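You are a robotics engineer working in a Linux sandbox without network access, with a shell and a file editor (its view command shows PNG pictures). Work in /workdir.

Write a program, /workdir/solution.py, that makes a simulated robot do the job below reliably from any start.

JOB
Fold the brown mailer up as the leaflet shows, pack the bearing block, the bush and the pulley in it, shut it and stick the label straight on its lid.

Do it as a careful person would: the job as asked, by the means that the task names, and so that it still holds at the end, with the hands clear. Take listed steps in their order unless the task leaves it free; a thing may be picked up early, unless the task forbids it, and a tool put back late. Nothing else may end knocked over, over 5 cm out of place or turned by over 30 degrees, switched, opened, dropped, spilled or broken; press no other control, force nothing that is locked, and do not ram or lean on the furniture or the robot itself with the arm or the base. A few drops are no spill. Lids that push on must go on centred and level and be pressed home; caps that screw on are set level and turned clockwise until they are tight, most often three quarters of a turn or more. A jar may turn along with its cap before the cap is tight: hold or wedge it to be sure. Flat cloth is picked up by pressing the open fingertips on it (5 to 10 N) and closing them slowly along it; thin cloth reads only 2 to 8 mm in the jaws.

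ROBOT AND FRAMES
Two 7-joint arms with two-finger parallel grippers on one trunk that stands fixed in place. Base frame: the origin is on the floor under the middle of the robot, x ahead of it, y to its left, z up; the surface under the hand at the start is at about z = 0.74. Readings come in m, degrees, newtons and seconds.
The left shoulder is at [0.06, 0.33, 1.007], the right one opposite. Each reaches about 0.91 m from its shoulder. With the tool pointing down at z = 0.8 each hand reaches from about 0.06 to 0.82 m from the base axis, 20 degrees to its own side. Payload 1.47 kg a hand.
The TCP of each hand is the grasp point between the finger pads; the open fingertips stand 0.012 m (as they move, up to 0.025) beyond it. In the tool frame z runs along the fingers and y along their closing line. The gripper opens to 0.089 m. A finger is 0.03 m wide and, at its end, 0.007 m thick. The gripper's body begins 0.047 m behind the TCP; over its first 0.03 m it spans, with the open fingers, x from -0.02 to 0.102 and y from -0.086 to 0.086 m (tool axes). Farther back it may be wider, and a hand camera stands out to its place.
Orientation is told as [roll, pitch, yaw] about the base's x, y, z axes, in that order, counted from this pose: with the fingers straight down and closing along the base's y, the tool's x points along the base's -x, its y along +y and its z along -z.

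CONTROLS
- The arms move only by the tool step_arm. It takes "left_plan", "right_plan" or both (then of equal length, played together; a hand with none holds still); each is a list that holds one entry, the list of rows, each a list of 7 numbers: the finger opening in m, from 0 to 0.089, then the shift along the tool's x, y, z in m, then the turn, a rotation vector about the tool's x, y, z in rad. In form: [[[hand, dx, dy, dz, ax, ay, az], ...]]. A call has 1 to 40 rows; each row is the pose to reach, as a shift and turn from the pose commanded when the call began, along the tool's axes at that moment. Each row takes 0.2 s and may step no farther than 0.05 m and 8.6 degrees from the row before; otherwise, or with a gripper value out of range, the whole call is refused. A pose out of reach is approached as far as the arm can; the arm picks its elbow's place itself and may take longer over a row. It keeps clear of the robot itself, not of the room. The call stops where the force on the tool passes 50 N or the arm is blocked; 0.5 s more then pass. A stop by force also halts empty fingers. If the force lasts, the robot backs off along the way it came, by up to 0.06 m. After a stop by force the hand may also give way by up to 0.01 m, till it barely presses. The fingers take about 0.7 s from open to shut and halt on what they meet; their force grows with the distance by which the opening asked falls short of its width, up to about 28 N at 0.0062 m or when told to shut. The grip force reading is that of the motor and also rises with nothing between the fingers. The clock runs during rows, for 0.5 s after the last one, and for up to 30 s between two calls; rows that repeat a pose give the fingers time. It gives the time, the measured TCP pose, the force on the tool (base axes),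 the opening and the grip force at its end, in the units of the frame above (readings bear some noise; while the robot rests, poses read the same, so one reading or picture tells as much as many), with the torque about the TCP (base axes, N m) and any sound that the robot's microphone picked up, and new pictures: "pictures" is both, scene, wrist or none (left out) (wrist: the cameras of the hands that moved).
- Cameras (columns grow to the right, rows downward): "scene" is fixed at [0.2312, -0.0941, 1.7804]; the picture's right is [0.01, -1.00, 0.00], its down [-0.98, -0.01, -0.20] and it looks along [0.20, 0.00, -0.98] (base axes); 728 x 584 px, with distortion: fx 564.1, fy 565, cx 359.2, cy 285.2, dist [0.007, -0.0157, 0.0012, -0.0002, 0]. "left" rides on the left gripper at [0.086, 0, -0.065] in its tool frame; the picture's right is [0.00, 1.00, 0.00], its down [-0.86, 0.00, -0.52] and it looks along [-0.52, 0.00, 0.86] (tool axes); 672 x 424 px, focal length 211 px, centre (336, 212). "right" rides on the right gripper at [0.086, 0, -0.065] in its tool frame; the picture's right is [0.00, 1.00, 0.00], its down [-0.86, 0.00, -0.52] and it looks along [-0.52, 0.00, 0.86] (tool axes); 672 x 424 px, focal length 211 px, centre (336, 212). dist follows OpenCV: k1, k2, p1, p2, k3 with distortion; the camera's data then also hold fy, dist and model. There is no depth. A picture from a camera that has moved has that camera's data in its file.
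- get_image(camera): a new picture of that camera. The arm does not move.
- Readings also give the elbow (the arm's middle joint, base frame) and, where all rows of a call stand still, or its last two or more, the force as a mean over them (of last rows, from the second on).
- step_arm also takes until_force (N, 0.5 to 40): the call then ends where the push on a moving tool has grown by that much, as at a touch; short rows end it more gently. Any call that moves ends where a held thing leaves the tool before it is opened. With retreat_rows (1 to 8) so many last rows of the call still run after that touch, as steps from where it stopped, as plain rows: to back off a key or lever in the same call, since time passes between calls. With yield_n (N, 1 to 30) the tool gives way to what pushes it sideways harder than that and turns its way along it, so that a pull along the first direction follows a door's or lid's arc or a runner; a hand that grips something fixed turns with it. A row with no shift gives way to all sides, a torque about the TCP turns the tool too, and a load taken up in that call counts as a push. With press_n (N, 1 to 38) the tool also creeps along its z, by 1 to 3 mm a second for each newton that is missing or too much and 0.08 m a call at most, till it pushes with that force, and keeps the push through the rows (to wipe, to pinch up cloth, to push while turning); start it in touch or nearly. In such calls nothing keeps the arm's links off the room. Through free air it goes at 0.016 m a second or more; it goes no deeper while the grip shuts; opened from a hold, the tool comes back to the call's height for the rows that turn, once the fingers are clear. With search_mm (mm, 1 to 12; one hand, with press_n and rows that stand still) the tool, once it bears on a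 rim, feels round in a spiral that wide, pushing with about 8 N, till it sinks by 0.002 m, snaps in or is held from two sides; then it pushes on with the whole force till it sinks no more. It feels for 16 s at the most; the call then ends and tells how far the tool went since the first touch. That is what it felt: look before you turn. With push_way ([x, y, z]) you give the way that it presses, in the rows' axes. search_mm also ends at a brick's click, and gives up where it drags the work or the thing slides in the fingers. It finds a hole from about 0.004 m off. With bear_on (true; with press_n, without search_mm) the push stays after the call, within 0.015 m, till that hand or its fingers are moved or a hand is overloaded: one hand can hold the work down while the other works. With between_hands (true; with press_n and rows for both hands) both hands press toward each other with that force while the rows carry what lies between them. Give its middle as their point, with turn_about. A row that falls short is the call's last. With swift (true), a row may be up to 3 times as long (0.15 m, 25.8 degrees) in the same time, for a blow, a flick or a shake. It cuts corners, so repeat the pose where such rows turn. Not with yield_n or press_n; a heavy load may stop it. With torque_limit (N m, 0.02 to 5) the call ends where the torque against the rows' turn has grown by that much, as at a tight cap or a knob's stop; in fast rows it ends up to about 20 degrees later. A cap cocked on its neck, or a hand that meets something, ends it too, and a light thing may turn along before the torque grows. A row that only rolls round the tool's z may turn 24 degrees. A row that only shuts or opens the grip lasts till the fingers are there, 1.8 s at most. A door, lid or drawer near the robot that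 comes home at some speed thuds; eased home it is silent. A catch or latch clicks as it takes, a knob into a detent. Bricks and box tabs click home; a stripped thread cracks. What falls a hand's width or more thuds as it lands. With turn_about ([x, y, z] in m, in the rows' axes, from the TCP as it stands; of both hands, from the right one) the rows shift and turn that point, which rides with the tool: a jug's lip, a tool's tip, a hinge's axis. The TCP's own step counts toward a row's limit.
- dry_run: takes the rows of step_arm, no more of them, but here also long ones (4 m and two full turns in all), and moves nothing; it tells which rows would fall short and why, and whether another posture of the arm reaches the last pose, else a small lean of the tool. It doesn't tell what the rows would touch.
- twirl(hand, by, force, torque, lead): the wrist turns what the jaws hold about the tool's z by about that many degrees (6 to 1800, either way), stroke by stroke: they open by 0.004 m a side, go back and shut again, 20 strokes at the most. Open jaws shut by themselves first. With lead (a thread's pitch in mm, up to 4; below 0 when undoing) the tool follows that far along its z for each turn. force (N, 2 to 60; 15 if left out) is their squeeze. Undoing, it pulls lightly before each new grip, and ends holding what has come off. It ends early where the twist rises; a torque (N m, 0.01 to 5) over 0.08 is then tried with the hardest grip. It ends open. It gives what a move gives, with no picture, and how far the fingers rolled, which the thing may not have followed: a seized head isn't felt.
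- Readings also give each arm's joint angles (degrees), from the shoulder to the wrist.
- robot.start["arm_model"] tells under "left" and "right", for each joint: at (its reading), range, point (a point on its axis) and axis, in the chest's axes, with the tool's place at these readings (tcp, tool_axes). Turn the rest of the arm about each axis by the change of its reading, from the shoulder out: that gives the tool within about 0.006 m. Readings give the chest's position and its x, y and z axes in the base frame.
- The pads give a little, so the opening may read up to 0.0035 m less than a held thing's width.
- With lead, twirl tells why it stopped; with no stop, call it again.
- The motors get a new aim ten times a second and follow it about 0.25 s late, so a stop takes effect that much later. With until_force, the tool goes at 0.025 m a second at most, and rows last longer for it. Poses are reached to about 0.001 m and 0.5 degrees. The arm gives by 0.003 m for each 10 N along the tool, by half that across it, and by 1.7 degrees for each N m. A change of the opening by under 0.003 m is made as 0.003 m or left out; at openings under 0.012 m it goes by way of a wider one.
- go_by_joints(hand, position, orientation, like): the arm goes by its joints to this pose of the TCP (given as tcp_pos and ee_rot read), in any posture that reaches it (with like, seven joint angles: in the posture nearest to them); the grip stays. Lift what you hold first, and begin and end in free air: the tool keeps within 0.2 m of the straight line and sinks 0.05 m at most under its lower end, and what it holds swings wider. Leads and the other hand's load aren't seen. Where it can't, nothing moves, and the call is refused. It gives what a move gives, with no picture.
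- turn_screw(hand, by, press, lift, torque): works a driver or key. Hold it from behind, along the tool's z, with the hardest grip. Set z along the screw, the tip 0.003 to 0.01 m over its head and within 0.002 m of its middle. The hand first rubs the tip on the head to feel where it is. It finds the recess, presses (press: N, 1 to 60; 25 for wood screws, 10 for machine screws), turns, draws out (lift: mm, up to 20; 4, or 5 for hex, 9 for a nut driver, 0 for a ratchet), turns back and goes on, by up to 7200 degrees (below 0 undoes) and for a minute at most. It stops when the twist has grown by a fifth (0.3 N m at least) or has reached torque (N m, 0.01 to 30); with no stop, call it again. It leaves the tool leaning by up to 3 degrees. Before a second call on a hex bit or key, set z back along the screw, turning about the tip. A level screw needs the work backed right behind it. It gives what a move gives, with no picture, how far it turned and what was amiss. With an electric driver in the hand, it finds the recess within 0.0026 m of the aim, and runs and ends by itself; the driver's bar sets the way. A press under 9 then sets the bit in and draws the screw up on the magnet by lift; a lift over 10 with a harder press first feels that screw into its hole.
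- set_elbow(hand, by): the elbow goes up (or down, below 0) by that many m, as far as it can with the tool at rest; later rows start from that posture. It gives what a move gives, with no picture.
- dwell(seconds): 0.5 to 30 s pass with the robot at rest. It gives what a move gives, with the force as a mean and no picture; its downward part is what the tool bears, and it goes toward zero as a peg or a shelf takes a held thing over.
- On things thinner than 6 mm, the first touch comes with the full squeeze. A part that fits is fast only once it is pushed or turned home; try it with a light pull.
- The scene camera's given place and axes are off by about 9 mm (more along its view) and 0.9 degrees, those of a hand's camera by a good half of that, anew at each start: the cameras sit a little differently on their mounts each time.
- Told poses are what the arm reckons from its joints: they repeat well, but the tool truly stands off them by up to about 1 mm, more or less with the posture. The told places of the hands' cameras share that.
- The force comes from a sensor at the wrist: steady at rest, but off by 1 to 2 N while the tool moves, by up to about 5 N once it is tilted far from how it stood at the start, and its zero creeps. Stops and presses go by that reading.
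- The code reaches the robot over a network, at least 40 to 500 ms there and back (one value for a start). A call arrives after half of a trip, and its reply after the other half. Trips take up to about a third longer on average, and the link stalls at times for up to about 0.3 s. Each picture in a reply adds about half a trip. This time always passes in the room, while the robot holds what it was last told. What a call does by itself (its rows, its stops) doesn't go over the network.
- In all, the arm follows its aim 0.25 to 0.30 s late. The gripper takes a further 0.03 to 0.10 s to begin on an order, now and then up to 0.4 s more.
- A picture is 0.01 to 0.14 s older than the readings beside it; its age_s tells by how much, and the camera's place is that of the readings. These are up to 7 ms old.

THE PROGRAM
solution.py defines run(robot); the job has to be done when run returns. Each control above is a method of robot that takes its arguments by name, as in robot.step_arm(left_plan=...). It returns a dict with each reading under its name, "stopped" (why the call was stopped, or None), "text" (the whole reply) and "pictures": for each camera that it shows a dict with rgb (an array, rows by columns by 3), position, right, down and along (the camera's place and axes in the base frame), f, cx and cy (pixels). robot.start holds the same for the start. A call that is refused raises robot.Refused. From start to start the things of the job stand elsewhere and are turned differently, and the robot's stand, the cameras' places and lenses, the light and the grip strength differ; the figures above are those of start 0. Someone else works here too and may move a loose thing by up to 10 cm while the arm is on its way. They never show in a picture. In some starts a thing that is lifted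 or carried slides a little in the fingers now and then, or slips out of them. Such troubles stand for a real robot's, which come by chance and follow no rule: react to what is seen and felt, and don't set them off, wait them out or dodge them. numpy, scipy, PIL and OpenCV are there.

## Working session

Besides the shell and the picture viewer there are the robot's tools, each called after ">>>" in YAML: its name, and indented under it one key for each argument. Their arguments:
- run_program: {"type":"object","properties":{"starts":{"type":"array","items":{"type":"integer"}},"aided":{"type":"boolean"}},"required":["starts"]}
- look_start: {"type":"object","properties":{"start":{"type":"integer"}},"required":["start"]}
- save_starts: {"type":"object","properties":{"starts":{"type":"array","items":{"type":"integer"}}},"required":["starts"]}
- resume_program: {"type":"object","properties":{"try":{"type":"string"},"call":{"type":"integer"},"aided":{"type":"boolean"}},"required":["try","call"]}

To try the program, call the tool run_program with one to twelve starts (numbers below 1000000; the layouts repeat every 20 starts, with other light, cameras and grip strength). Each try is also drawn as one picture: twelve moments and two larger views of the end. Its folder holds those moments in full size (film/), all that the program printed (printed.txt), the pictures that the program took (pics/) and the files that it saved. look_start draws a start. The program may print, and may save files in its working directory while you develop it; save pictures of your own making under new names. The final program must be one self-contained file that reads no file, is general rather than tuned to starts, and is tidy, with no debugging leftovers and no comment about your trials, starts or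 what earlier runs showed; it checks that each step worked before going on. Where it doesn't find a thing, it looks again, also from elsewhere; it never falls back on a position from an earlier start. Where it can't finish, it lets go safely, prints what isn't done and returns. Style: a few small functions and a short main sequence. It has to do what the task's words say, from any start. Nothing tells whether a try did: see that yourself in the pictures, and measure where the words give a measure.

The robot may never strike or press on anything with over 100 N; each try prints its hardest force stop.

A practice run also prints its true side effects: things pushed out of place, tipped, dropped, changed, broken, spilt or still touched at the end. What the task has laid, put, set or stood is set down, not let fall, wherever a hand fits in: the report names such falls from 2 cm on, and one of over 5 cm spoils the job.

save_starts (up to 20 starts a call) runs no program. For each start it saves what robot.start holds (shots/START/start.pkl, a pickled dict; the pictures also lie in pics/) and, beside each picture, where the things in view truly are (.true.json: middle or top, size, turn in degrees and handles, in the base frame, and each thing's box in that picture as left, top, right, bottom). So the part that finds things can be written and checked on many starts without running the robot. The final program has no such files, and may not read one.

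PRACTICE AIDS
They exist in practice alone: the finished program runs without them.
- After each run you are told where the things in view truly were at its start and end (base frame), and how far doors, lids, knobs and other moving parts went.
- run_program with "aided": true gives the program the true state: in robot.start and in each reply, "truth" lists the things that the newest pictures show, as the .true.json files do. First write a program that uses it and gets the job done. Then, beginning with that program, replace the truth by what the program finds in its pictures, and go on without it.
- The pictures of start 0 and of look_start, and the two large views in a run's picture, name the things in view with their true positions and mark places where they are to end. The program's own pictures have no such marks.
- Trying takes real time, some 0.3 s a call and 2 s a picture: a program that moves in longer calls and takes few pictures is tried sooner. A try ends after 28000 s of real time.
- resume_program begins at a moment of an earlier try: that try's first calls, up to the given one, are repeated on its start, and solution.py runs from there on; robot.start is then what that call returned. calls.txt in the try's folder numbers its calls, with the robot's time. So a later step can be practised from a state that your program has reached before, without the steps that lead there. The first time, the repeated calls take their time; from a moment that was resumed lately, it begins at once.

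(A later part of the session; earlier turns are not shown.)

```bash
    'pulley': ('red', 49, 0, (-45, -9), (9, -3)),
}
GRIP_HEIGHT = 4.5


def grip_frame(parts, name):
    """The frame to grip a part in: across the block, and for a round part clear of its neighbours."""
    part = parts[name]
    if name == 'bearing block':
        return part

    def room(frame):
        return min(75, *[np.linalg.norm(frame.point(x, 0)[:2] - other.origin)
                         for x in (-45, 45) for other in parts.values() if other is not part])

    return max((Frame(*part.origin, yaw) for yaw in (90, 60, 120, 30, 150, 0)), key=room)


def holds(hand, name):
    return abs(hand.opening() - PARTS[name][1]) < 4


def pick(hand, parts, name):
    """Find a part where it now lies, grip it and lift it clear of the others."""
    _, width, along, _, lean = PARTS[name]

    def stance(z, opening=width + 30):
        return grip_frame(parts, name).stance(hand, 0, along, z, AHEAD, (0, lean[1]), opening)

    for _ in range(7):
        hand.go(hand.shifted(z=max(0, TABLE + 120 - hand.stance[2])), stance(120, 89), rest=2)
        expected = parts[name]
        parts[name] = find_part(look(hand), name) or scout(hand, name, lambda views: find_part(views, name))
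        if np.linalg.norm(parts[name].origin - expected.origin) > 20:
            continue
        hand.go(stance(60), stance(26), rest=1)
        if hand.go(stance(GRIP_HEIGHT), step=6, until_force=5):
            continue
        hand.go(hand.shifted(opening=width - 9))
        if holds(hand, name):
            hand.go(hand.shifted(z=30), step=15, rest=1)
        if holds(hand, name):
            return
        hand.go(hand.shifted(opening=width + 30))
    raise Trouble(f'could not pick up the {name}')


def set_down(hand, name, stance):
    """Lower the part until it touches and let go; stance(z, opening) is the way down."""
    width = PARTS[name][1]
    hand.go(stance(GRIP_HEIGHT + 14, width - 9), step=20, rest=1)
    if not holds(hand, name):
        raise Trouble(f'the {name} slipped out')
    hand.go(stance(GRIP_HEIGHT - 2, width - 9), step=4, until_force=3)
    hand.go(hand.shifted(opening=width + 7))
    hand.go(stance(60, width + 7), stance(100, width + 7))


def set_aside(hand, parts, name, spot):
    _, _, along, _, lean = PARTS[name]

    def stance(z, opening):
        return spot.stance(hand, 0, along, z, AHEAD, (0, lean[1]), opening)

    pick(hand, parts, name)
    hand.go(stance(35, hand.stance[6]), step=30)
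    parts[name] = spot
    set_down(hand, name, stance)


def in_mailer(box, part):
    return part is not None and (np.abs(box.local(part.origin)) < (85, 50)).all()


def pack_part(rig, box, parts, name):
    hand = rig.left
    _, width, along, (x, y), lean = PARTS[name]

    def stance(z, opening):
        return box.stance(hand, x + lean[0] * z / 114, y - max(z - 75, 0), z + 3, AHEAD, lean, opening)

    def work():
        hand.go(hover(hand, box, AHEAD, 140))
        pick(hand, parts, name)
        hand.go(*[box.stance(hand, 175, y - 25, z, AHEAD, (0, lean[1]), width - 9) for z in (35, 85)], stance(80, width - 9), step=30, rest=1)
        confirm(rig.right, box)
        set_down(hand, name, stance)

    def packed():
        rig.left.go(box.stance(hand, 60, -30, 170, OUTWARD, opening=89), rest=2)
        parts[name] = find_part(look(*rig.hands), name, 14) or parts[name]
        return in_mailer(box, parts[name])

    insist(rig, box, f'pack the {name}', work, [], packed)
E
cat > /workdir/src/g_lid.py <<'E'


# ---------------------------------------------------------------- shutting the lid

def hold_top(hand, box):
    """Hold the mailer down by the top of a side wall, clear of the lid and its wings."""
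    def stance(z, force=0):
        return hand.pushing(box.padded(hand, 96.5, z, 24, 40, -1), force)

    hand.go(box.stance(hand, 200, 0, 150, AHEAD, (20, 0), 24), box.stance(hand, 150, 0, 110, AHEAD, (40, 0), 24), stance(76), rest=1)
    hand.go(stance(66), stance(65.5, 20), step=5, rest=2)
    confirm(hand.rig.other(hand), box)


def bend_tuck(hand, box):
    """Take the tuck between the fingers from the side and turn it forward about its crease."""
    def stance(angle, x=62, opening=5):
        cos, sin = heading(angle)
        return box.centred(hand, x, 52 - 33 * sin, 169 + 33 * cos, INWARD + angle, (90, 0), opening)

    hand.go(hover(hand, box, INWARD, 220), stance(0, 150, 36), stance(0, 62, 36), stance(0), rest=2)
    hand.go(*[stance(angle) for angle in np.linspace(0, 120, 16)[1:]], rest=2)
    hand.go(*[stance(angle) for angle in np.linspace(120, 63, 5)[1:]], stance(63, 62, 24), stance(63, 170, 24))


def bend_wing(hand, box):
    """Push the wing round from behind and pinch it flat against the lid."""
    def stance(angle, out=0.0, behind=0.0):
        cos, sin = heading(angle)
        pad = 52.5 - 40 * sin + 1.5 * cos + np.interp(angle, (0, 40, 80, 100, 150, 180), (13, 8, 7, 0, 0, 2))
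        opening = np.interp(angle, (100, 150, 180), (56, 27, 0))
        return box.centred(hand, 93 + 40 * cos + 1.5 * sin + out, pad + opening / 2 + behind, 108 + out / 2, INWARD, (60, 0), opening)

    hand.go(hover(hand, box, INWARD, 200), stance(0, 60, 12), stance(0, 0, 12), rest=1)
    hand.go(*[stance(angle) for angle in np.linspace(0, 180, 21)], step=12, rest=2)
    hand.go(*[stance(angle) for angle in (150, 130, 110, 90, 75)], stance(75, 70), step=25)


def on_lid(lid, along, under):
    """Where (y, z) a point of the lid is, counted from its crease, when it is shut by this angle."""
    cos, sin = heading(lid)
    return vec(54 - along * sin - under * cos, 64.5 + along * cos - under * sin)


def close_lid(hand, box):
    """Bring the lid down with one finger, pinch the tuck in behind the front wall with the other and press it home."""
    def behind(lid, lean, opening, up=0.0):
        y, z = on_lid(lid, 76.5, -1.5 - up) + opening / 2 * heading(lean) * (-1, 1)
        return box.centred(hand, 0, y, z, OUTWARD, (0, lean), opening)

    def pinch(lid, tuck):
        cos, sin = heading(tuck)
        gap = on_lid(lid, 104.5 + 30 * cos + 1.5 * sin, 30 * sin - 1.5 * cos) - on_lid(lid, 76.5, -1.5)
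        return behind(lid, np.degrees(np.arctan2(gap[1], -gap[0])), np.linalg.norm(gap))

    start = behind(np.clip(box[LID] - 5, 0, 45), 20, 89, 8)
    hand.go(hover(hand, box, OUTWARD, 245), start + vec(0, 0, 90, 0, 0, 0, 0), start, rest=1)
    for ways in ([behind(lid, 20, 89) for lid in np.linspace(np.clip(box[LID] - 5, 0, 45), 50, 6)],
                 [behind(50, 20, 60)] + [pinch(50, tuck) for tuck in (60, 75, 90, 102, 112)],
                 [pinch(56, 112), pinch(62, 111), pinch(67, 107)],
                 [behind(68, 10, 50), behind(75, 20, 45, 1), behind(82, 20, 45, 2)],
                 [behind(90, 20, 45, 2), behind(93, 20, 45, 2)]):
        hand.go(*ways, step=10, rest=2)
    hand.go(behind(90, 20, 45, 60), step=20)


def shut(rig, box):
    def bend(hand, flap, work, angle, least):
        def step():
            hold_top(rig.other(hand), box)
            box.bent([flap], angle)
            work(hand, box)

        insist(rig, box, f'bend the {flap[0]}', step, [flap], lambda: box[flap] >= least)

    def close():
        hold_top(rig.right, box)
        close_lid(rig.left, box)
        box.bent([LID, TUCK], 90)

    bend(rig.right, TUCK, bend_tuck, 60, 40)
    for hand in (rig.right, rig.left):
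        bend(hand, ('wing', hand.side), bend_wing, 93, 78)
    insist(rig, box, 'shut the lid', close, [LID, TUCK], lambda: box[LID] > 85 and box[TUCK] > 80)
    box.locked(list(box.loose))
E
cat > /workdir/src/h_label.py <<'E'


# ---------------------------------------------------------------- the label

LID_TOP = 65.5
LABEL_PLACE = 18.5  # along the mailer
PINCH = (25.0, 27.5)  # where the fingertips take the label: toward the hand's side, and toward its foot
LABEL_LEAN = 55.0


def label_hand(rig, label):
    """The hand whose wrist is most at ease at its end of the label."""
    def strain(hand):
        return abs(np.linalg.norm(label.point(-hand.side * 246, 28, 247) - np.r_[hand.shoulder, 1007]) - 480)

    return min(rig.hands, key=strain)


def take_label(rig, label, edge):
    """Pinch the label by the corner that stands out over the feeder, and peel it off."""
    def stance(x, z, opening=0, y=PINCH[1]):
        return label.centred(hand, x, y, z, AHEAD, (LABEL_LEAN, 0), opening)

    rig.right.go(label.stance(rig.right, 0, 10, 190, AHEAD, opening=89), rest=2)
    label = find_label(look(rig.right), edge) or scout(rig.right, 'label', lambda views: find_label(views, edge))
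    hand = label_hand(rig, label)
    if hand is rig.left:
        rig.right.go(label.stance(rig.right, 200, 0, 200, OUTWARD, opening=89))
    hand.go(stance(70, 190, 30), stance(70, 82, 30), (stance(PINCH[0], 75, 30), 12), rest=2)
    hand.go(stance(PINCH[0], 75))
    hand.go((stance(PINCH[0], 85), 3), (stance(PINCH[0], 110, 0, 35), 5), (stance(PINCH[0], 170, 0, 35), 15))
    return hand


def lay_label(hand, box):
    """Land the label's far edge on the lid, pin it with the other hand and lay the rest down."""
    other = hand.rig.other(hand)
    middle = -hand.side * LABEL_PLACE

    def arc(angle, out=0.0, opening=0):
        x, z = vec(middle - 45, LID_TOP) + 68 * heading(angle)
        return box.centred(hand, x + out, PINCH[1], z + out / 5, AHEAD, (LABEL_LEAN, 0), opening)

    def pin(z):
        return box.stance(other, 33 - middle, 0, z, AHEAD, (10, 0))

    other.go(box.stance(other, 150, -20, 170, AHEAD, opening=89))
    hand.go(arc(55) + vec(0, 0, 50, 0, 0, 0, 0), step=20, rest=1)
    hand.go(arc(55), step=10, rest=2)
    look(other)
    hand.go(arc(40), arc(28), arc(18), step=4, rest=1)
    other.go(pin(130), pin(LID_TOP + 12), rest=1)
    other.go(pin(LID_TOP - 6), step=3, until_force=6)
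    other.go(other.shifted(z=-2), step=2)
    hand.go(arc(8), step=4, rest=1)
    hand.go(arc(9, 0, 10), rest=1)
    hand.go(arc(9, 20, 10), arc(9, 40, 10), step=4)
    hand.go(box.stance(hand, 150, 0, 140, AHEAD, (LABEL_LEAN, 0), 10), hover(hand, box))
    other.back_off()


def press_label(hand, box):
    """Press the label on all over."""
    for x in (33, 16, 0, -16, -33):
        for y in (-16, 16):
            def stance(z):
                return box.stance(hand, x - hand.side * LABEL_PLACE, y, z, AHEAD)

            hand.go(stance(LID_TOP + 12), rest=1)
            hand.go(stance(LID_TOP - 6), step=3, until_force=6)
            hand.go(stance(LID_TOP + 12))


def stick_label(rig, box, label, edge):
    hand = take_label(rig, label, edge)
    lay_label(hand, box)
    rig.right.go(hover(rig.right, box))
    press_label(rig.left, box)
    inspect(rig, box)
E
cat > /workdir/src/i_main.py <<'E'


# ---------------------------------------------------------------- the job

def run(robot):
    rig = Rig(robot)
    box, parts, label, edge = prepare(rig)
    fold(rig, box)
    for name in PARTS:
        pack_part(rig, box, parts, name)
    shut(rig, box)
    stick_label(rig, box, label, edge)
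E
cd /workdir && python3 - <<'E'
s=open('src/c_see.py').read()
s=s.replace("def find_part(views, colour, z=8.0):","def find_part(views, name, z=8.0):").replace("view.colours[colour]","view.colours[PARTS[name][0]]")
open('src/c_see.py','w').write(s)
E
cat > dev/hook.py <<'E'


# ================================================================ development hooks
import sys, pickle, traceback
np.set_printoptions(precision=1, suppress=True, linewidth=200)
TRUTH, LOG, DEV = {}, open('log.txt', 'w'), {'n': 0, 'box': None, 'help': True}
def log(*a): print(*a, file=LOG, flush=True)
def say(*a): print(*a); log(*a)
def note(o):
    for t in o.get('truth') or []: TRUTH[t['name']] = dict(t, stamp=o.get('time', DEV['rig'].reply['time']), n=DEV['n'])
def true_frame():
    m = TRUTH['brown mailer']; y = [m['yaw']]
    for n, t in TRUTH.items():
        if n.endswith(('front wall', 'back wall', 'outer wall')) and t['n'] == m['n']:
            y.append(m['yaw'] + wrap(np.degrees(np.arctan2(t['axis'][1], t['axis'][0])) - m['yaw'], 90))
    return Frame(*(1000 * vec(*m['centre'][:2])), float(np.mean(y[1:] or y)))
def true_name(flap):
    return 'brown mailer ' + {0: '', 1: 'left ', -1: 'right '}[flap[1]] + {'ridge': 'wall top', 'tuck': 'tuck flap', 'wing': 'lid wing'}.get(flap[0], flap[0])
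def short(flap): return ''.join(w[0] for w in flap[0].split()) + {0: '', 1: 'R', -1: 'L'}[flap[1]]
def true_angles(recent=2):
    return {f: TRUTH[true_name(f)]['now'] for f in FLAPS if true_name(f) in TRUTH and 'now' in TRUTH[true_name(f)] and TRUTH[true_name(f)]['n'] >= DEV['n'] - recent}
def where():
    names = [f.name for f in traceback.extract_stack()][::-1]
    return '<'.join([n for n in names if n not in ('where', 'go', 'play', 'together', 'call', '<lambda>', '<listcomp>', 'work', 'step', 'locate_', 'insist', 'insist_', 'wrapped')][:2])
class Spy:
    def __init__(self, robot): self.robot, self.start, self.Refused = robot, robot.start, robot.Refused
    def __getattr__(self, name):
        def call(**kw):
            o = getattr(self.robot, name)(**kw); DEV['n'] += 1; note(o)
            if name == 'get_image': DEV.setdefault('pics', []).append(DEV['n'])
            return o
        return call
_play = Rig.play
def play(self, plans, **kw):
    try: return _play(self, plans, **kw)
    finally:
        o = self.reply; box = DEV['box']
        extra = [e for e in o['text'].split('chest axes')[1].split('\n')[1:] if e.strip() and not e.startswith(('pictures', 'truth', 'stops so far')) and 'joints allow' not in e and 'as much as was asked' not in e]
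        for h in plans:
            m = h.measured(); F = h.force(); s = vec(-h.side, 1); b = box or Frame(0, 0, 0); q = o[h.name + '_joint angles']
            log('%d t=%.0f %s %s tip %s %.1f err %s F %s %.1f op %.1f q3 %.0f q7 %.0f' % (DEV['n'], o['time'], where(), h.name[0], (b.local(m[:2]) * s), m[2] - TABLE, np.r_[turned((m - h.stance)[:2], -b.yaw) * s, (m - h.stance)[2]], turned(F[:2], -b.yaw) * s, F[2], h.opening(), q[2], q[6]), ' | '.join(extra)[:200])
Rig.play = play
def dump(views, tag, **more):
    rig = DEV['rig']
    pickle.dump(dict(views=[dict(hand=v.hand.name, pic=v.raw, stances=v.stances, openings=v.openings) for v in views], truth=dict(TRUTH), n=DEV['n'], tag=tag,
                     mounts=[h.mount.copy() for h in rig.hands], whites=[h.white for h in rig.hands], **more), open('v%03d.pkl' % DEV['n'], 'wb'))
_init = View.__init__
def init(self, hand, picture):
    _init(self, hand, picture)
    self.raw = dict({k: v for k, v in picture.items() if k != 'rgb'}, png=cv2.imencode('.png', picture['rgb'])[1].tobytes())
    self.stances = [h.stance.copy() for h in hand.rig.hands]; self.openings = [h.opening() for h in hand.rig.hands]
View.__init__ = init
_fit = fit_edges
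def fit_edges(thing, views, spread, hands=()):
    DEV['share'] = r = _fit(thing, views, spread, hands)
    if hands:
        dump(views, 'survey', pose=thing.pose.copy()); DEV['box'] = thing
        if TRUTH: t = true_frame(); say('survey err', thing.origin - t.origin, '%.1f' % wrap(thing.yaw - t.yaw), np.round(r, 2).tolist(), *[h.mount for h in hands])
    return r
_locate = Mailer.locate
def locate_(self, views, worked=()):
    dump(views, where(), pose=self.pose.copy(), loose=set(self.loose), worked=list(worked))
    before = self.solids()[0]; fail = None
    try: moved = _locate(self, views, worked)
    except Trouble as e: fail = e
    line = '%d t=%.0f LOOK %s %s' % (DEV['n'], DEV['rig'].reply['time'], where(), np.round(DEV['share'], 2).tolist())
    if not TRUTH:
        log(line, self.pose)
        if fail: raise fail
        return moved
    t = true_frame(); A = true_angles(); err = np.r_[t.local(self.origin), wrap(self.yaw - t.yaw)]
    bad = fail or np.abs(err[:2]).max() > 2.5 or abs(err[2]) > 1.3 or any(abs(self[f] - A[f]) > 10 for f in worked if f in A)
    (say if bad else log)(line, 'BAD' if bad else '', 'at', t.pose, 'tilt', TRUTH['brown mailer']['tilt'], 'err', err, ' '.join('%s=%.0f/%.0f' % (short(f), self[f], A.get(f, -99)) for f in FLAPS if f in self.loose or abs(A.get(f, self[f]) - self[f]) > 3))
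    if bad and DEV['help']:
        self.pose[:3] = t.pose
        for f in A:
            if f in self.loose: self.pose[3 + FLAPS.index(f)] = A[f]
        return np.linalg.norm(self.solids()[0] - before, axis=1).max()
    if fail: raise fail
    return moved
Mailer.locate = locate_
_find_part = find_part
def find_part(views, name, z=8.0):
    f = _find_part(views, name, z); dump(views, 'part', name=name, z=z)
    if name in TRUTH:
        t = TRUTH[name]; c = 1000 * vec(*t['centre'])
        log('%d PART %s %s true %s tilt %s' % (DEV['n'], where(), name, c, t['tilt']), 'inbox', DEV['box'].local(c[:2]), 'err', None if f is None else np.r_[f.origin - c[:2], wrap(f.yaw - t['yaw'] - 90, 180)])
    return f
_find_label = find_label
def find_label(views, edge):
    f = _find_label(views, edge); dump(views, 'label', edge=edge)
    if 'label' in TRUTH:
        t = TRUTH['label']; c = 1000 * vec(*t['centre'])
        log('%d LABEL edge %.0f true %s' % (DEV['n'], edge, c), np.round(DEV['share'], 2).tolist(), 'err', None if f is None else np.r_[f.origin - c[:2], wrap(f.yaw - t['yaw'], 180)])
    return f
_insist = insist
def insist(rig, box, what, *rest):
    DEV.setdefault('steps', []).append('%s@%d' % (what.split()[-2][:3] + what.split()[-1][:4], DEV['n']))
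    log('=====', what, DEV['n']); pickle.dump(dict(pose=box.pose, loose=box.loose, mounts=[h.mount for h in rig.hands], whites=[h.white for h in rig.hands], parts={n: p.pose for n, p in DEV.get('parts', {}).items()}), open('s%03d.pkl' % DEV['n'], 'wb'))
    return _insist(rig, box, what, *rest)
_Rig = Rig.__init__
def rig_init(self, robot):
    DEV['rig'] = self; _Rig(self, robot); note(robot.start)
Rig.__init__ = rig_init
_run = run
def report():
    say('steps', ' '.join(DEV.get('steps', [])), 'end@%d' % DEV['n'])
    if TRUTH and 'label' in TRUTH:
        b = true_frame(); t = TRUTH['label']
        say('label', b.local(1000 * vec(*t['centre'][:2])), 'yaw %.0f' % wrap(t['yaw'] - b.yaw, 180), t['foot_top_z'])
def run(robot):
    try: _run(Spy(robot))
    except Exception: say(''.join(traceback.format_exc().splitlines(True)[-5:]))
    report()
E
cat > mk2.sh <<'E'
#!/bin/bash
cd /workdir; cat src/*.py dev/hook.py "$@" > solution.py; python3 -m py_compile solution.py && echo ok; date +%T
E
./mk2.sh; python3 -m pyflakes solution.py 2>&1 | head
```

```text
padded: centre x = x - f*o/2*cos ; centre z = z + f*o/2*sin  (heading(-lean) = (cos,-sin)) ok
ok
11:11:18
python3.13: No module named pyflakes
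```

>>> run_program:
  starts: [16,3]
  aided: true

```text
start 16: the program ran to its end; ended at 180 s after 98 calls; force stops 0; side effects: none; picture: runs/071_start16/film.png
truly, at the start (base frame, m): brown mailer middle [0.513, 0.027, 0.741], turned 136.0 degrees; bearing block middle [0.321, 0.324, 0.748], turned 22.0 degrees; brown mailer inside top [0.51, 0.024, 0.743], turned 136.0 degrees; bush middle [0.435, 0.433, 0.748], turned 132.0 degrees; pulley middle [0.582, 0.345, 0.748], turned -136.0 degrees; label middle [0.416, -0.36, 0.815], turned -90.0 degrees; brown mailer left back ear middle [0.54, -0.116, 0.741], turned to 0.0 degrees (shut 90.0, open 0.0); brown mailer back wall middle [0.454, -0.035, 0.741], turned to -0.0 degrees (shut 90.0, open 0.0); brown mailer left lid wing middle [0.475, -0.171, 0.741], turned to 0.0 degrees (shut 90.0, open 0.0); brown mailer lid middle [0.396, -0.095, 0.741], turned to -0.0 degrees (shut 90.0, open 0.0); brown mailer left outer wall middle [0.607, -0.063, 0.741], turned to -0.0 degrees (shut 90.0, open 0.0); brown mailer left wall top middle [0.632, -0.087, 0.741], turned to 0.0 degrees (shut 90.0, open 0.0); brown mailer left inner wall middle [0.657, -0.111, 0.741], turned to 0.0 degrees (shut 90.0, open 0.0); brown mailer tuck flap middle [0.34, -0.153, 0.741], turned to -0.0 degrees (shut 90.0, open 0.0); brown mailer left front ear middle [0.657, 0.006, 0.741], turned to -0.0 degrees (shut 90.0, open 0.0); brown mailer right inner wall middle [0.369, 0.165, 0.741], turned to 0.0 degrees (shut 90.0, open 0.0)
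truly, at the end (base frame, m): brown mailer middle [0.464, 0.02, 0.763], turned 91.0 degrees; bearing block middle [0.324, 0.44, 0.748], turned 0.0 degrees; brown mailer inside top [0.46, 0.02, 0.762], turned 91.0 degrees; bush middle [0.435, 0.433, 0.748], turned 132.0 degrees; pulley middle [0.582, 0.345, 0.748], turned -136.0 degrees; label middle [0.416, -0.36, 0.815], turned -90.0 degrees; brown mailer right inner wall middle [0.459, 0.219, 0.765], turned to 0.0 degrees (shut 90.0, open 0.0); brown mailer left inner wall middle [0.467, -0.179, 0.765], turned to 0.0 degrees (shut 90.0, open 0.0); brown mailer right front ear middle [0.539, 0.141, 0.795], turned to 0.0 degrees (shut 90.0, open 0.0); brown mailer right wall top middle [0.46, 0.185, 0.764], turned to 0.0 degrees (shut 90.0, open 0.0); brown mailer left front ear middle [0.544, -0.097, 0.795], turned to 0.0 degrees (shut 90.0, open 0.0); brown mailer left wall top middle [0.467, -0.145, 0.764], turned to 0.0 degrees (shut 90.0, open 0.0); brown mailer right outer wall middle [0.461, 0.15, 0.763], turned to 1.2 degrees (shut 90.0, open 0.0); brown mailer left outer wall middle [0.466, -0.11, 0.763], turned to 1.2 degrees (shut 90.0, open 0.0); brown mailer right back ear middle [0.382, 0.137, 0.742], turned to 0.4 degrees (shut 90.0, open 0.0); brown mailer left back ear middle [0.387, -0.1, 0.742], turned to 1.3 degrees (shut 90.0, open 0.0)
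truly, parts that move: brown mailer left back ear turns from 90 (shut) to 0 (open) degrees: 0 at the start, 0 to 1.5 on the way, 1.3 at the end; brown mailer back wall turns from 90 (shut) to 0 (open) degrees: -0 at the start, -0.1 to 68.2 on the way, 22.4 at the end; brown mailer left lid wing turns from 90 (shut) to 0 (open) degrees: 0 at the start, 0 to 0.2 on the way, 0.2 at the end; brown mailer lid turns from 90 (shut) to 0 (open) degrees: -0 at the start, -0 to 0.4 on the way, 0.4 at the end; brown mailer left outer wall turns from 90 (shut) to 0 (open) degrees: -0 at the start, -0.1 to 2.2 on the way, 1.2 at the end; brown mailer left wall top turns from 90 (shut) to 0 (open) degrees: 0 at the start, 0 to 0.1 on the way, 0 at the end; brown mailer left inner wall turns from 90 (shut) to 0 (open) degrees: 0 at the start, 0 to 0 on the way, 0 at the end; brown mailer tuck flap turns from 90 (shut) to 0 (open) degrees: -0 at the start, -0 to -0 on the way, -0 at the end
survey err [-0.3 -0.3] -0.2 [0.91, 0.89, 0.87, 0.84, 0.88, 0.85] [ 4.2 -0.4 10.2  0.  -0.3 -0.2] [ 1.3  3.5 -2.7  0.1 -0.3  0.3]
crease the back wall: the fingertips found no hold
crease the back wall: the fingertips found no hold
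crease the back wall: the fingertips found no hold
  File "solution.py", line 1297, in insist
    return _insist(rig, box, what, *rest)
  File "solution.py", line 581, in insist
    raise Trouble(f'could not {what}')
<run_path>.Trouble: could not crease the back wall

steps intplac@6 bacwall@29 end@98
label [-378.9   56.2] yaw -1 [0.815, 0.816]

start 3: the program ran to its end; ended at 145 s after 76 calls; force stops 3, the hardest at 50 N; side effects: none; picture: runs/071_start3/film.png
truly, at the start (base frame, m): brown mailer middle [0.386, -0.068, 0.741], turned -94.0 degrees; bearing block middle [0.295, 0.192, 0.748], turned 160.0 degrees; brown mailer inside top [0.39, -0.068, 0.743], turned -94.0 degrees; bush middle [0.443, 0.233, 0.748], turned -167.0 degrees; pulley middle [0.587, 0.106, 0.748], turned 22.0 degrees; label middle [0.448, -0.363, 0.815], turned -109.0 degrees; brown mailer left inner wall middle [0.399, 0.131, 0.741], turned to 0.0 degrees (shut 90.0, open 0.0); brown mailer left wall top middle [0.397, 0.097, 0.741], turned to 0.0 degrees (shut 90.0, open 0.0); brown mailer left outer wall middle [0.394, 0.062, 0.741], turned to -0.0 degrees (shut 90.0, open 0.0); brown mailer right back ear middle [0.462, -0.192, 0.741], turned to 0.0 degrees (shut 90.0, open 0.0); brown mailer right outer wall middle [0.377, -0.198, 0.741], turned to -0.0 degrees (shut 90.0, open 0.0); brown mailer right wall top middle [0.375, -0.232, 0.741], turned to 0.0 degrees (shut 90.0, open 0.0); brown mailer left back ear middle [0.478, 0.045, 0.741], turned to 0.0 degrees (shut 90.0, open 0.0); brown mailer right inner wall middle [0.373, -0.266, 0.741], turned to 0.0 degrees (shut 90.0, open 0.0); brown mailer left front ear middle [0.31, 0.056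, 0.741], turned to -0.0 degrees (shut 90.0, open 0.0); brown mailer right lid wing middle [0.548, -0.189, 0.741], turned to 0.0 degrees (shut 90.0, open 0.0)
truly, at the end (base frame, m): brown mailer middle [0.436, 0.058, 0.742], turned 135.0 degrees; bearing block middle [0.282, 0.35, 0.748], turned 180.0 degrees; brown mailer inside top [0.433, 0.055, 0.743], turned 135.0 degrees; bush middle [0.439, 0.37, 0.748], turned -167.0 degrees; pulley middle [0.592, 0.369, 0.748], turned 22.0 degrees; label middle [0.448, -0.363, 0.815], turned -109.0 degrees; brown mailer left front ear middle [0.579, 0.033, 0.742], turned to 0.0 degrees (shut 90.0, open 0.0); brown mailer right back ear middle [0.292, 0.083, 0.742], turned to 0.1 degrees (shut 90.0, open 0.0); brown mailer right inner wall middle [0.295, 0.199, 0.742], turned to -0.0 degrees (shut 90.0, open 0.0); brown mailer right wall top middle [0.319, 0.175, 0.742], turned to 0.6 degrees (shut 90.0, open 0.0); brown mailer left wall top middle [0.552, -0.059, 0.742], turned to -0.1 degrees (shut 90.0, open 0.0); brown mailer left inner wall middle [0.576, -0.083, 0.742], turned to 0.1 degrees (shut 90.0, open 0.0); brown mailer left outer wall middle [0.527, -0.034, 0.742], turned to 0.0 degrees (shut 90.0, open 0.0); brown mailer right outer wall middle [0.344, 0.15, 0.742], turned to -0.0 degrees (shut 90.0, open 0.0); brown mailer right lid wing middle [0.238, 0.017, 0.742], turned to 0.1 degrees (shut 90.0, open 0.0); leaflet middle [0.821, -0.084, 0.873], turned -86.0 degrees
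truly, parts that move: brown mailer left inner wall turns from 90 (shut) to 0 (open) degrees: 0 at the start, 0 to 0.1 on the way, 0.1 at the end; brown mailer left wall top turns from 90 (shut) to 0 (open) degrees: 0 at the start, -0.1 to 0 on the way, -0.1 at the end; brown mailer left outer wall turns from 90 (shut) to 0 (open) degrees: -0 at the start, -0 to -0 on the way, 0 at the end; brown mailer right back ear turns from 90 (shut) to 0 (open) degrees: 0 at the start, 0 to 0.2 on the way, 0.1 at the end; brown mailer right outer wall turns from 90 (shut) to 0 (open) degrees: -0 at the start, -0 to 0.1 on the way, -0 at the end; brown mailer right wall top turns from 90 (shut) to 0 (open) degrees: 0 at the start, 0 to 0.7 on the way, 0.6 at the end; brown mailer left back ear turns from 90 (shut) to 0 (open) degrees: 0 at the start, 0 to 0.1 on the way, -0 at the end; brown mailer right inner wall turns from 90 (shut) to 0 (open) degrees: 0 at the start, 0 to 0 on the way, -0 at the end
survey err [-0.1  0.2] 0.2 [0.85, 0.89, 0.75, 0.71, 0.86, 0.86] [-0.5  7.3 -0.3 -0.1  0.2 -0.4] [-0.3 -2.1 -7.1 -0.2  0.3 -0.1]
slide the blank into place: the arm was stopped: stopped in row 16 (left hand): the force on the tool passed its limit at 50 N (the readings are from after the stop); the commanded pose is now the measured one
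slide the blank into place: the arm was stopped: stopped in row 20 (left hand): the force on the tool passed its limit at 50 N (the readings are from after the stop); the commanded pose is now the measured one
  File "solution.py", line 1297, in insist
    return _insist(rig, box, what, *rest)
  File "solution.py", line 581, in insist
    raise Trouble(f'could not {what}')
<run_path>.Trouble: could not slide the blank into place

steps intplac@6 end@76
label [-306.2  289.2] yaw -64 [0.815, 0.816]
```

```bash
cd /workdir; ls runs/071_start16 | head -50 | tr '\n' ' '; cut -c1-190 runs/071_start16/log.txt | head -70
```

```text
calls.txt film film.png log.txt pics printed.txt s006.pkl s029.pkl solution.py v006.pkl v008.pkl v019.pkl v023.pkl v025.pkl v029.pkl v033.pkl v047.pkl v052.pkl v064.pkl v069.pkl v081.pkl v086.pkl v098.pkl 1 t=8 survey<prepare l tip [483.7 147. ] 210.3 err [ 0.1 -0.1  0.3] F [0.  0.1] 0.1 op 88.8 q3 -13 q7 24 
1 t=8 survey<prepare r tip [-483.5 -153. ] 210.1 err [ 0.1 -0.2  0.1] F [-0.4  0.2] 0.3 op 88.8 q3 17 q7 23 
4 t=10 survey<prepare l tip [483.7 147.5] 210.4 err [0.1 0.3 0.4] F [-0.2  0. ] 0.0 op 88.8 q3 -10 q7 114 
4 t=10 survey<prepare r tip [-483.4 -152.9] 210.2 err [ 0.2 -0.1  0.2] F [0.1 0.3] 0.2 op 88.8 q3 18 q7 112 
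survey err [-0.3 -0.3] -0.2 [0.91, 0.89, 0.87, 0.84, 0.88, 0.85] [ 4.2 -0.4 10.2  0.  -0.3 -0.2] [ 1.3  3.5 -2.7  0.1 -0.3  0.3]
6 LABEL edge 224 true [ 416. -360.  815.] [0.0, 0.47, 0.0, 0.53, 0.0, 0.0] err [-0.4 -1.7  0.1]
6 PART find_part<prepare bearing block true [321. 324. 748.] tilt 0 inbox [344.4 -80.9] err [-0.2  0.1 -0.2]
6 PART find_part<prepare bush true [435. 433. 748.] tilt 0 inbox [ 338.  -238.5] err [ -0.9  -3.4 -26.1]
6 PART find_part<prepare pulley true [582. 345. 748.] tilt 0 inbox [ 171.2 -277.2] err [ 0.  1. 46.]
===== slide the blank into place 6
7 t=20 pick<set_aside l tip [340.5 -89.3] 121.2 err [-0.5 -0.3 -0.1] F [ 0.5 -0.1] -0.2 op 88.8 q3 -33 q7 37 
8 PART find_part<pick bearing block true [321. 324. 748.] tilt 0 inbox [344.4 -80.9] err [-3.4 -1.4 -0.2]
9 t=22 pick<set_aside l tip [342.  -85.2] 27.3 err [-0.3  0.5 -0. ] F [-0.1  0.1] 0.0 op 68.0 q3 -39 q7 33 
10 t=24 pick<set_aside l tip [342.  -85.6] 6.0 err [-0.2  0.1  0.2] F [ 0.1 -0.2] 0.1 op 68.0 q3 -41 q7 30 
11 t=26 pick<set_aside l tip [342.7 -85.9] 5.4 err [ 0.5 -0.2 -0.4] F [0.  0.1] 0.0 op 38.0 q3 -41 q7 31 
12 t=27 pick<set_aside l tip [342.4 -85.9] 36.1 err [ 0.2 -0.2  0.3] F [-0.1 -0.1] -1.0 op 38.0 q3 -40 q7 35 
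13 t=29 set_aside<make_room l tip [ 419.4 -170. ] 36.6 err [ 0.2 -0.1  0.3] F [0.1 0.1] -1.1 op 38.0 q3 -54 q7 -1 
14 t=30 set_down<set_aside l tip [ 419.6 -169.3] 19.8 err [ 0.4  0.6 -0.1] F [ 0.1 -0.1] -0.8 op 38.0 q3 -58 q7 -2 
15 t=32 set_down<set_aside l tip [ 419.2 -169.9] 5.2 err [0. 0. 0.] F [-0.3  0. ] 1.7 op 38.0 q3 -62 q7 -6 
16 t=33 set_down<set_aside l tip [ 419.1 -169.9] 5.6 err [-0.1 -0.   0.4] F [-0.1  0. ] 0.2 op 45.2 q3 -62 q7 -6 
17 t=35 set_down<set_aside l tip [ 419.8 -170. ] 102.0 err [ 0.6 -0.1  0.7] F [0. 0.] 0.1 op 45.2 q3 -46 q7 2 
18 t=39 shove<slide l tip [164. -83.] 130.3 err [-0.5  0.   0.3] F [ 0.3 -0.1] -0.1 op 0.0 q3 -21 q7 66 
18 t=39 shove<slide r tip [164.1  83.1] 130.0 err [-0.4  0.1 -0. ] F [ 0.  -0.1] 0.2 op 0.0 q3 23 q7 -20 
19 t=39 LOOK confirm<shove [0.89]  at [513.   27.  136.2] tilt 0 err [ 0.1  0.4 -0.1] 
20 t=46 shove<slide l tip [  79.1 -132.7] 129.3 err [-0.2 -0.6 -0.7] F [ 0.2 -0.1] 0.1 op 0.0 q3 -14 q7 15 
20 t=46 shove<slide r tip [ 28.9 203.2] 130.4 err [-0.5  0.1  0.4] F [ 0.1 -0.4] 0.0 op 0.0 q3 18 q7 26 
21 t=50 stand_back<inspect l tip [200.4 -20.2] 169.3 err [ 0.4 -0.2 -0.7] F [0. 0.] 0.2 op 88.8 q3 -18 q7 105 
21 t=50 stand_back<inspect r tip [199.8 -19.8] 169.8 err [-0.2  0.2 -0.2] F [-0.5 -0.1] 0.5 op 88.4 q3 18 q7 109 
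23 t=50 LOOK inspect<prepare [0.86, 0.86]  at [468.   35.  103.3] tilt 0 err [-0.3  0.5 -0.1] 
24 t=55 shove<slide l tip [164.2  82.2] 130.0 err [-0.3 -0.8 -0. ] F [-0.1 -0.1] -0.1 op 0.0 q3 -18 q7 49 
24 t=55 shove<slide r tip [164.3 -82.9] 129.8 err [-0.2  0.1 -0.2] F [0.3 0.1] -0.1 op 0.0 q3 28 q7 19 
25 t=55 LOOK confirm<shove [0.72]  at [468.   35.  103.3] tilt 0 err [-0.3  1.6 -0.2] 
26 t=61 shove<slide l tip [155.3  38.5] 129.8 err [-0.4 -0.6 -0.2] F [-0.1  0.1] -0.2 op 0.0 q3 -21 q7 30 
26 t=61 shove<slide r tip [187.8 -38.4] 129.9 err [-0.3  0.2 -0.1] F [-0.1 -0.1] -0.7 op 0.0 q3 25 q7 27 
27 t=64 stand_back<inspect l tip [200.  -20.2] 169.9 err [ 0.  -0.2 -0.1] F [-0.1  0.2] 0.0 op 88.4 q3 -19 q7 105 
27 t=64 stand_back<inspect r tip [200.1 -19.5] 169.9 err [ 0.1  0.5 -0.1] F [0.4 0. ] -0.5 op 88.4 q3 18 q7 109 
29 t=64 LOOK inspect<prepare [0.86, 0.86]  at [469.   18.   89.4] tilt 0 err [-0.3  0.4  0.2] 
===== crease the back wall 29
30 t=69 hold<crease_back r tip [-15.   91.3] 17.7 err [0.  1.3 0.1] F [-0.1 -0.1] -0.1 op 15.5 q3 28 q7 153 
31 t=70 hold<crease_back r tip [-14.7  91.1] 6.4 err [0.3 1.1 0.3] F [ 0.  -0.1] 0.6 op 15.5 q3 27 q7 154 
32 t=72 bear<hold r tip [-14.9  94.6] 3.3 err [-7.6 -0.  15.7] F [-1.   6.2] 28.0 op 18.5 q3 26 q7 156 
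33 t=72 LOOK confirm<hold [0.86]  at [469.   18.   89.4] tilt 0 err [-0.2  0.5  0.1] 
34 t=75 pry<crease_back l tip [ 119.6 -130.9] 130.3 err [-0.4 -0.9  0.3] F [ 0.2 -0.2] 0.3 op 0.0 q3 -18 q7 104 
35 t=77 lever<pry l tip [  31.8 -131.1] 9.1 err [-0.2 -0.1 -0.2] F [-0.1 -0.8] -0.4 op 0.0 q3 -14 q7 110 
36 t=79 lever<pry l tip [  32.  -124.9] -0.3 err [ 0.  -0.9  0.4] F [ 0.6 -0.3] 1.6 op 0.0 q3 -14 q7 110 
37 t=81 bear<lever l tip [  32.5 -123.8] -0.2 err [ 0.9 -5.5  3.7] F [ 0.6 -5.9] 3.2 op 0.0 q3 -14 q7 110 
38 t=82 bear<lever l tip [  32.4 -123.5] -0.2 err [ 0.8 -6.2  3.5] F [-0.1 -7.9] 2.3 op 0.0 q3 -14 q7 110 
39 t=84 lever<pry l tip [32.9 -4.3] 161.7 err [-0.9 -3.9  6.8] F [ 0.5 -3.8] 9.6 op 0.0 q3 -16 q7 122 
40 t=85 lever<pry l tip [ 31.9 -23.3] 171.5 err [-0.1  0.5 -0.4] F [0.2 0.5] 0.5 op 0.0 q3 -16 q7 120 
41 t=88 pry<crease_back l tip [200.1 -20. ] 170.2 err [0.1 0.  0.2] F [0.1 0.7] 0.2 op 88.8 q3 -22 q7 105 
42 t=89 stand_back<inspect r tip [-14.5  93.6] 3.3 err [-7.4 -0.9 15.8] F [-1.3  5.6] 27.6 op 18.2 q3 25 q7 156 
44 t=92 back_off<stand_back r tip [ -1.1 103.8] 100.7 err [-0.3 -0.   0.7] F [0.2 0.1] 0.4 op 15.5 q3 36 q7 138 
45 t=95 stand_back<inspect l tip [200.  -20.7] 170.0 err [-0.  -0.7  0. ] F [0.2 0.6] 0.3 op 88.8 q3 -22 q7 105 
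45 t=95 stand_back<inspect r tip [199.8 -19.6] 170.3 err [-0.2  0.4  0.3] F [0.2 0.1] 0.4 op 88.4 q3 20 q7 109 
47 t=95 LOOK inspect<stand_walls [0.32, 0.42]  at [466.  19.  90.] tilt 24 err [-0.8 -1.3 -0.1] bw=-1/-99
48 t=100 hold<crease_back r tip [-14.8  90.2] 17.7 err [0.2 0.2 0. ] F [-0.1 -0.4] -0.1 op 15.8 q3 27 q7 153 
49 t=101 hold<crease_back r tip [-15.1  90.3] 6.4 err [-0.1  0.3  0.2] F [-0.4  0.3] 0.6 op 15.8 q3 25 q7 154 
50 t=103 bear<hold r tip [-15.1  94.1] 3.3 err [-7.5 -0.8 15.7] F [-1.3  7.7] 29.9 op 18.8 q3 24 q7 156 
51 t=104 bear<hold r tip [-15.1  94.3] 3.1 err [-6.8 -3.7 16.3] F [-0.3  4.4] 29.0 op 19.1 q3 23 q7 156 
52 t=104 LOOK confirm<hold [0.3]  at [466.  19.  90.] tilt 23 err [-1.2 -0.   0.1] bw=-2/23
53 t=107 pry<crease_back l tip [ 119.7 -130.9] 130.0 err [-0.3 -0.9 -0. ] F [-0.1 -0.3] 0.4 op 0.0 q3 -18 q7 104 
54 t=109 lever<pry l tip [  31.2 -134.2] 12.0 err [-0.8 -3.2  2.7] F [-0.9 -4.4] 1.5 op 0.0 q3 -14 q7 110 
55 t=111 lever<pry l tip [  32.3 -134.9] 8.6 err [  0.3 -10.9   9.3] F [ -0.7 -12. ] 4.7 op 0.0 q3 -14 q7 110 
56 t=113 bear<lever l tip [  32.3 -134.7] 8.9 err [ 1.  -6.7  5.6] F [ 1.2 -6. ] 2.3 op 0.0 q3 -14 q7 110 
57 t=114 stand_back<inspect l tip [  32.2 -138.9] 14.6 err [  0.9 -10.9  11.2] F [ -0.6 -14. ] 6.1 op 12.5 q3 -14 q7 110 
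58 t=116 back_off<stand_back l tip [  32.4 -138.2] 99.9 err [ 0.2  0.6 -0.1] F [0.8 4.7] -1.5 op 15.8 q3 -15 q7 111 
59 t=117 stand_back<inspect r tip [-15.7  94. ] 3.1 err [-6.6 -2.6 16.3] F [0.3 5.2] 29.7 op 19.1 q3 23 q7 156 
61 t=120 back_off<stand_back r tip [ -2.  104.7] 100.0 err [ 0.1  0.4 -0. ] F [-0.1  0.5] 0.0 op 15.8 q3 34 q7 139 
62 t=122 stand_back<inspect l tip [200.2 -19.4] 169.8 err [ 0.2  0.6 -0.2] F [1.  4.3] -1.5 op 88.4 q3 -21 q7 106 
62 t=122 stand_back<inspect r tip [200.  -19.5] 170.2 err [-0.   0.5  0.2] F [0.1 0. ] 0.2 op 88.8 q3 18 q7 109 
```

```bash
cd /workdir && grep -v "pick\|set_\|PART" runs/071_start3/log.txt | cut -c1-220; grep "PART\|LABEL" runs/071_start3/log.txt
```

```text
1 t=8 survey<prepare l tip [417.   80.8] 210.2 err [ 0.1 -0.3  0.2] F [-0.3 -0.1] 0.1 op 88.8 q3 8 q7 34 
1 t=8 survey<prepare r tip [-416.7 -219. ] 210.2 err [ 0.2 -0.1  0.2] F [ 0.1 -0.1] 0.1 op 88.8 q3 -24 q7 25 
4 t=10 survey<prepare l tip [417.   81.3] 210.3 err [0.1 0.2 0.3] F [-0.2 -0.1] 0.0 op 88.8 q3 12 q7 124 
4 t=10 survey<prepare r tip [-416.8 -219.3] 209.9 err [ 0.1 -0.4 -0.1] F [0.2 0.1] 0.0 op 88.8 q3 -12 q7 111 
survey err [-0.1  0.2] 0.2 [0.85, 0.89, 0.75, 0.71, 0.86, 0.86] [-0.5  7.3 -0.3 -0.1  0.2 -0.4] [-0.3 -2.1 -7.1 -0.2  0.3 -0.1]
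6 LABEL edge 224 true [ 448. -363.  815.] [0.0, 0.55, 0.0, 0.41, 0.24, 0.44] err [0.6 0.1 0. ]
===== slide the blank into place 6
40 t=65 shove<slide l tip [-164.5  -83.3] 130.2 err [-0.  -0.3  0.2] F [-0.2 -0.1] 0.0 op 0.0 q3 8 q7 35 
40 t=65 shove<slide r tip [-164.4   82.3] 129.8 err [ 0.1 -0.7 -0.2] F [-0.1 -0.1] -0.2 op 0.0 q3 -24 q7 20 
41 t=65 LOOK confirm<shove [0.8]  at [386. -68. -94.] tilt 0 err [ 0.2 -0.5  0.2] 
42 t=74 shove<slide l tip [-214.4  191.6] 130.0 err [ 0.2 -0.2 -0. ] F [0.3 0.1] -0.2 op 0.0 q3 9 q7 -69 
42 t=74 shove<slide r tip [  50.3 -120.9] 130.5 err [ 0.2 -1.   0.5] F [-0.1  0. ] 0.2 op 0.0 q3 -22 q7 154 
43 t=78 stand_back<inspect l tip [ 22.6 -59. ] 151.5 err [0. 0. 0.] F [ 4.9 -3.6] 3.8 op 0.0 q3 5 q7 82 stopped in row 20 (right hand): the force on the tool passed its limit at 50 N (the readings are from after the stop
43 t=78 stand_back<inspect r tip [15.8 25.1] 152.5 err [-0.  0.  0.] F [-3.8  5.7] -1.5 op 0.0 q3 -29 q7 75 stopped in row 20 (right hand): the force on the tool passed its limit at 50 N (the readings are from after the 
44 t=82 stand_back<inspect l tip [197.6 -24. ] 167.5 err [-2.4 -4.  -2.5] F [ 0.3 -0.1] -0.4 op 88.8 q3 23 q7 130 
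44 t=82 stand_back<inspect r tip [201.3 -17.8] 168.1 err [ 1.3  2.2 -2.8] F [-0.2  0. ] -1.5 op 88.8 q3 -5 q7 -54 
46 t=82 LOOK inspect<prepare [0.75, 0.75]  at [ 407.    29.  -169.6] tilt 0 err [-0.6 -0.5 -0.2] 
47 t=89 shove<slide l tip [-168.2  -84.5] 129.3 err [-3.7 -1.5 -0.7] F [-0.  -0.1] 0.1 op 0.0 q3 -2 q7 -60 
47 t=89 shove<slide r tip [-164.4   80.5] 129.9 err [ 0.1 -2.5 -0.1] F [0.5 0.4] 1.2 op 0.0 q3 -10 q7 137 
48 t=89 LOOK confirm<shove [0.82]  at [ 407.    29.  -169.6] tilt 0 err [ 0.  -0.4 -0.2] 
49 t=94 shove<slide l tip [-203.   -71.8] 130.7 err [-3.6 -1.4  0.7] F [-0.6  0.4] 0.5 op 0.0 q3 -0 q7 -72 
49 t=94 shove<slide r tip [-142.1   13.2] 128.8 err [ 0.3 -2.1 -1.2] F [0.2 0.3] 1.1 op 0.0 q3 -12 q7 152 
50 t=101 stand_back<inspect l tip [193.5 -24.9] 165.8 err [0. 0. 0.] F [-0.2  0.1] 0.5 op 0.0 q3 58 q7 175 
50 t=101 stand_back<inspect r tip [201.8 -18.2] 169.5 err [-0.  0.  0.] F [0.5 0.5] 1.2 op 0.0 q3 -10 q7 35 
51 t=105 stand_back<inspect l tip [200.7 -19.8] 171.0 err [0.7 0.2 1. ] F [-0.2 -0. ] 0.4 op 88.8 q3 57 q7 99 
51 t=105 stand_back<inspect r tip [199.4 -19.8] 171.1 err [-0.6  0.2  0.1] F [0.3 0.6] 1.7 op 88.8 q3 3 q7 -52 
54 t=106 LOOK inspect<prepare [0.76, 0.77]  at [424.   56.  179.4] tilt 0 err [-0.3 -0.7 -0.1] 
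55 t=109 shove<slide l tip [164.7 -83. ] 130.1 err [ 0.2 -0.   0.1] F [0.4 0.2] -0.2 op 0.0 q3 26 q7 116 
55 t=109 shove<slide r tip [164.5  82.8] 129.4 err [-0.  -0.2 -0.6] F [-0.3 -0.1] -0.1 op 0.0 q3 4 q7 -58 
56 t=109 LOOK confirm<shove [0.78]  at [424.   56.  179.4] tilt 0 err [-1.1 -0.5 -0.1] 
57 t=113 shove<slide l tip [  97.5 -123.8] 2.8 err [0. 0. 0.] F [ 2.6 -1.1] 5.9 op 0.0 q3 27 q7 92 stopped in row 16 (left hand): the force on the tool passed its limit at 50 N (the readings are from after the stop); the
57 t=113 shove<slide r tip [131.8 119.6] 0.2 err [-0.  0.  0.] F [-2.9 -0.5] 4.9 op 0.0 q3 -2 q7 -41 stopped in row 16 (left hand): the force on the tool passed its limit at 50 N (the readings are from after the stop); t
58 t=114 stand_back<inspect r tip [133.7 119.8] 0.3 err [1.9 0.1 0.1] F [0.9 1.2] 0.6 op 15.6 q3 -2 q7 -41 
59 t=116 back_off<stand_back r tip [134.8 119.4] 100.1 err [ 1.3 -0.4  0.1] F [0.2 0.8] -0.3 op 16.1 q3 -2 q7 -40 
60 t=117 stand_back<inspect l tip [  96.8 -123.6] 3.0 err [-0.7  0.2  0.2] F [ 0.9 -0.8] 2.5 op 15.6 q3 27 q7 92 
61 t=118 back_off<stand_back l tip [  95.7 -122.2] 100.0 err [-0.3  1.4 -0. ] F [ 0.4 -0.2] -0.5 op 16.1 q3 23 q7 86 
62 t=122 stand_back<inspect l tip [193.8 -24. ] 165.4 err [0. 0. 0.] F [ 0.5 -0.1] -0.6 op 16.1 q3 58 q7 176 
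62 t=122 stand_back<inspect r tip [201.4 -19.4] 170.7 err [-0.  0.  0.] F [-0.6  0.2] 0.0 op 16.1 q3 -10 q7 34 
63 t=126 stand_back<inspect l tip [200.7 -20.4] 171.1 err [ 0.7 -0.4  1.1] F [0.1 0.4] -0.3 op 88.8 q3 58 q7 100 
63 t=126 stand_back<inspect r tip [199.6 -21.5] 169.7 err [-0.4 -1.5 -0.3] F [-0.4 -0.2] 0.0 op 88.8 q3 3 q7 -53 
66 t=127 LOOK inspect<prepare [0.7, 0.81]  at [424.   50.  163.2] tilt 0 err [-0.3 -0.5 -0.4] 
67 t=130 shove<slide l tip [165. -83.] 130.0 err [ 0.5 -0.  -0. ] F [ 0.3 -0.1] -0.2 op 0.0 q3 14 q7 98 
67 t=130 shove<slide r tip [163.4  82.6] 129.8 err [-1.1 -0.4 -0.2] F [-0.  -0.1] -0.2 op 0.0 q3 -3 q7 -47 
68 t=130 LOOK confirm<shove [0.82]  at [424.   50.  163.2] tilt 0 err [-0.8 -0.4 -0.4] 
69 t=135 shove<slide l tip [  40.3 -157.1] 2.6 err [0. 0. 0.] F [1.  0.6] 1.8 op 0.0 q3 11 q7 54 stopped in row 20 (left hand): the force on the tool passed its limit at 50 N (the readings are from after the stop); the c
69 t=135 shove<slide r tip [108.2 145.4] 0.2 err [-0.  0.  0.] F [-1.7  1. ] 3.0 op 0.0 q3 -10 q7 -13 stopped in row 20 (left hand): the force on the tool passed its limit at 50 N (the readings are from after the stop); 
70 t=136 stand_back<inspect l tip [  40.4 -156.4] 3.0 err [0.1 0.8 0.4] F [ 0.5 -0. ] 0.6 op 16.1 q3 12 q7 54 
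71 t=138 back_off<stand_back l tip [  40.8 -155.2] 100.3 err [1.  1.4 0.3] F [ 0.2 -0.2] -0.4 op 16.1 q3 12 q7 50 
72 t=139 stand_back<inspect r tip [109.4 143.9] 0.5 err [ 1.2 -1.4  0.3] F [-0.  -0.4] 0.4 op 16.1 q3 -10 q7 -13 
73 t=141 back_off<stand_back r tip [110.7 143.6] 99.8 err [ 1.2 -0.7 -0.2] F [-0.2  0.1] -0.2 op 16.1 q3 -12 q7 -10 
74 t=145 stand_back<inspect l tip [200.7 -19.6] 169.0 err [ 0.7  0.4 -1. ] F [ 0.  -0.1] 0.0 op 88.8 q3 49 q7 173 
74 t=145 stand_back<inspect r tip [200.8 -21. ] 169.3 err [ 0.8 -1.  -0.7] F [-0.5 -0.2] 0.6 op 88.8 q3 -15 q7 44 
76 t=145 LOOK inspect<prepare [0.69, 0.87]  at [436.  58. 135.] tilt 0 err [ 0.3  0.2 -0.2] 
  File "solution.py", line 1297, in insist
    return _insist(rig, box, what, *rest)
  File "solution.py", line 581, in insist
    raise Trouble(f'could not {what}')
<run_path>.Trouble: could not slide the blank into place

steps intplac@6 end@76
label [-306.2  289.2] yaw -64 [0.815, 0.816]
6 LABEL edge 224 true [ 448. -363.  815.] [0.0, 0.55, 0.0, 0.41, 0.24, 0.44] err [0.6 0.1 0. ]
6 PART find_part<prepare bearing block true [295. 192. 748.] tilt 0 inbox [-253.1 -108.1] err [-0.6  1.3 -0.2]
6 PART find_part<prepare bush true [443. 233. 748.] tilt 0 inbox [-303.9   36.8] err [-1. -2. 77.]
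6 PART find_part<prepare pulley true [587. 106. 748.] tilt 0 inbox [-186.8  189. ] err [ 1.   1.5 73.2]
8 PART find_part<pick bearing block true [295. 192. 748.] tilt 0 inbox [-253.1 -108.1] err [-2.4  0.4  0.6]
19 PART find_part<pick bush true [443. 233. 748.] tilt 0 inbox [-303.9   36.8] err [  2.  -1. -13.]
30 PART find_part<pick pulley true [587. 106. 748.] tilt 0 inbox [-186.8  189. ] err [ -1.  -1. -22.]
```

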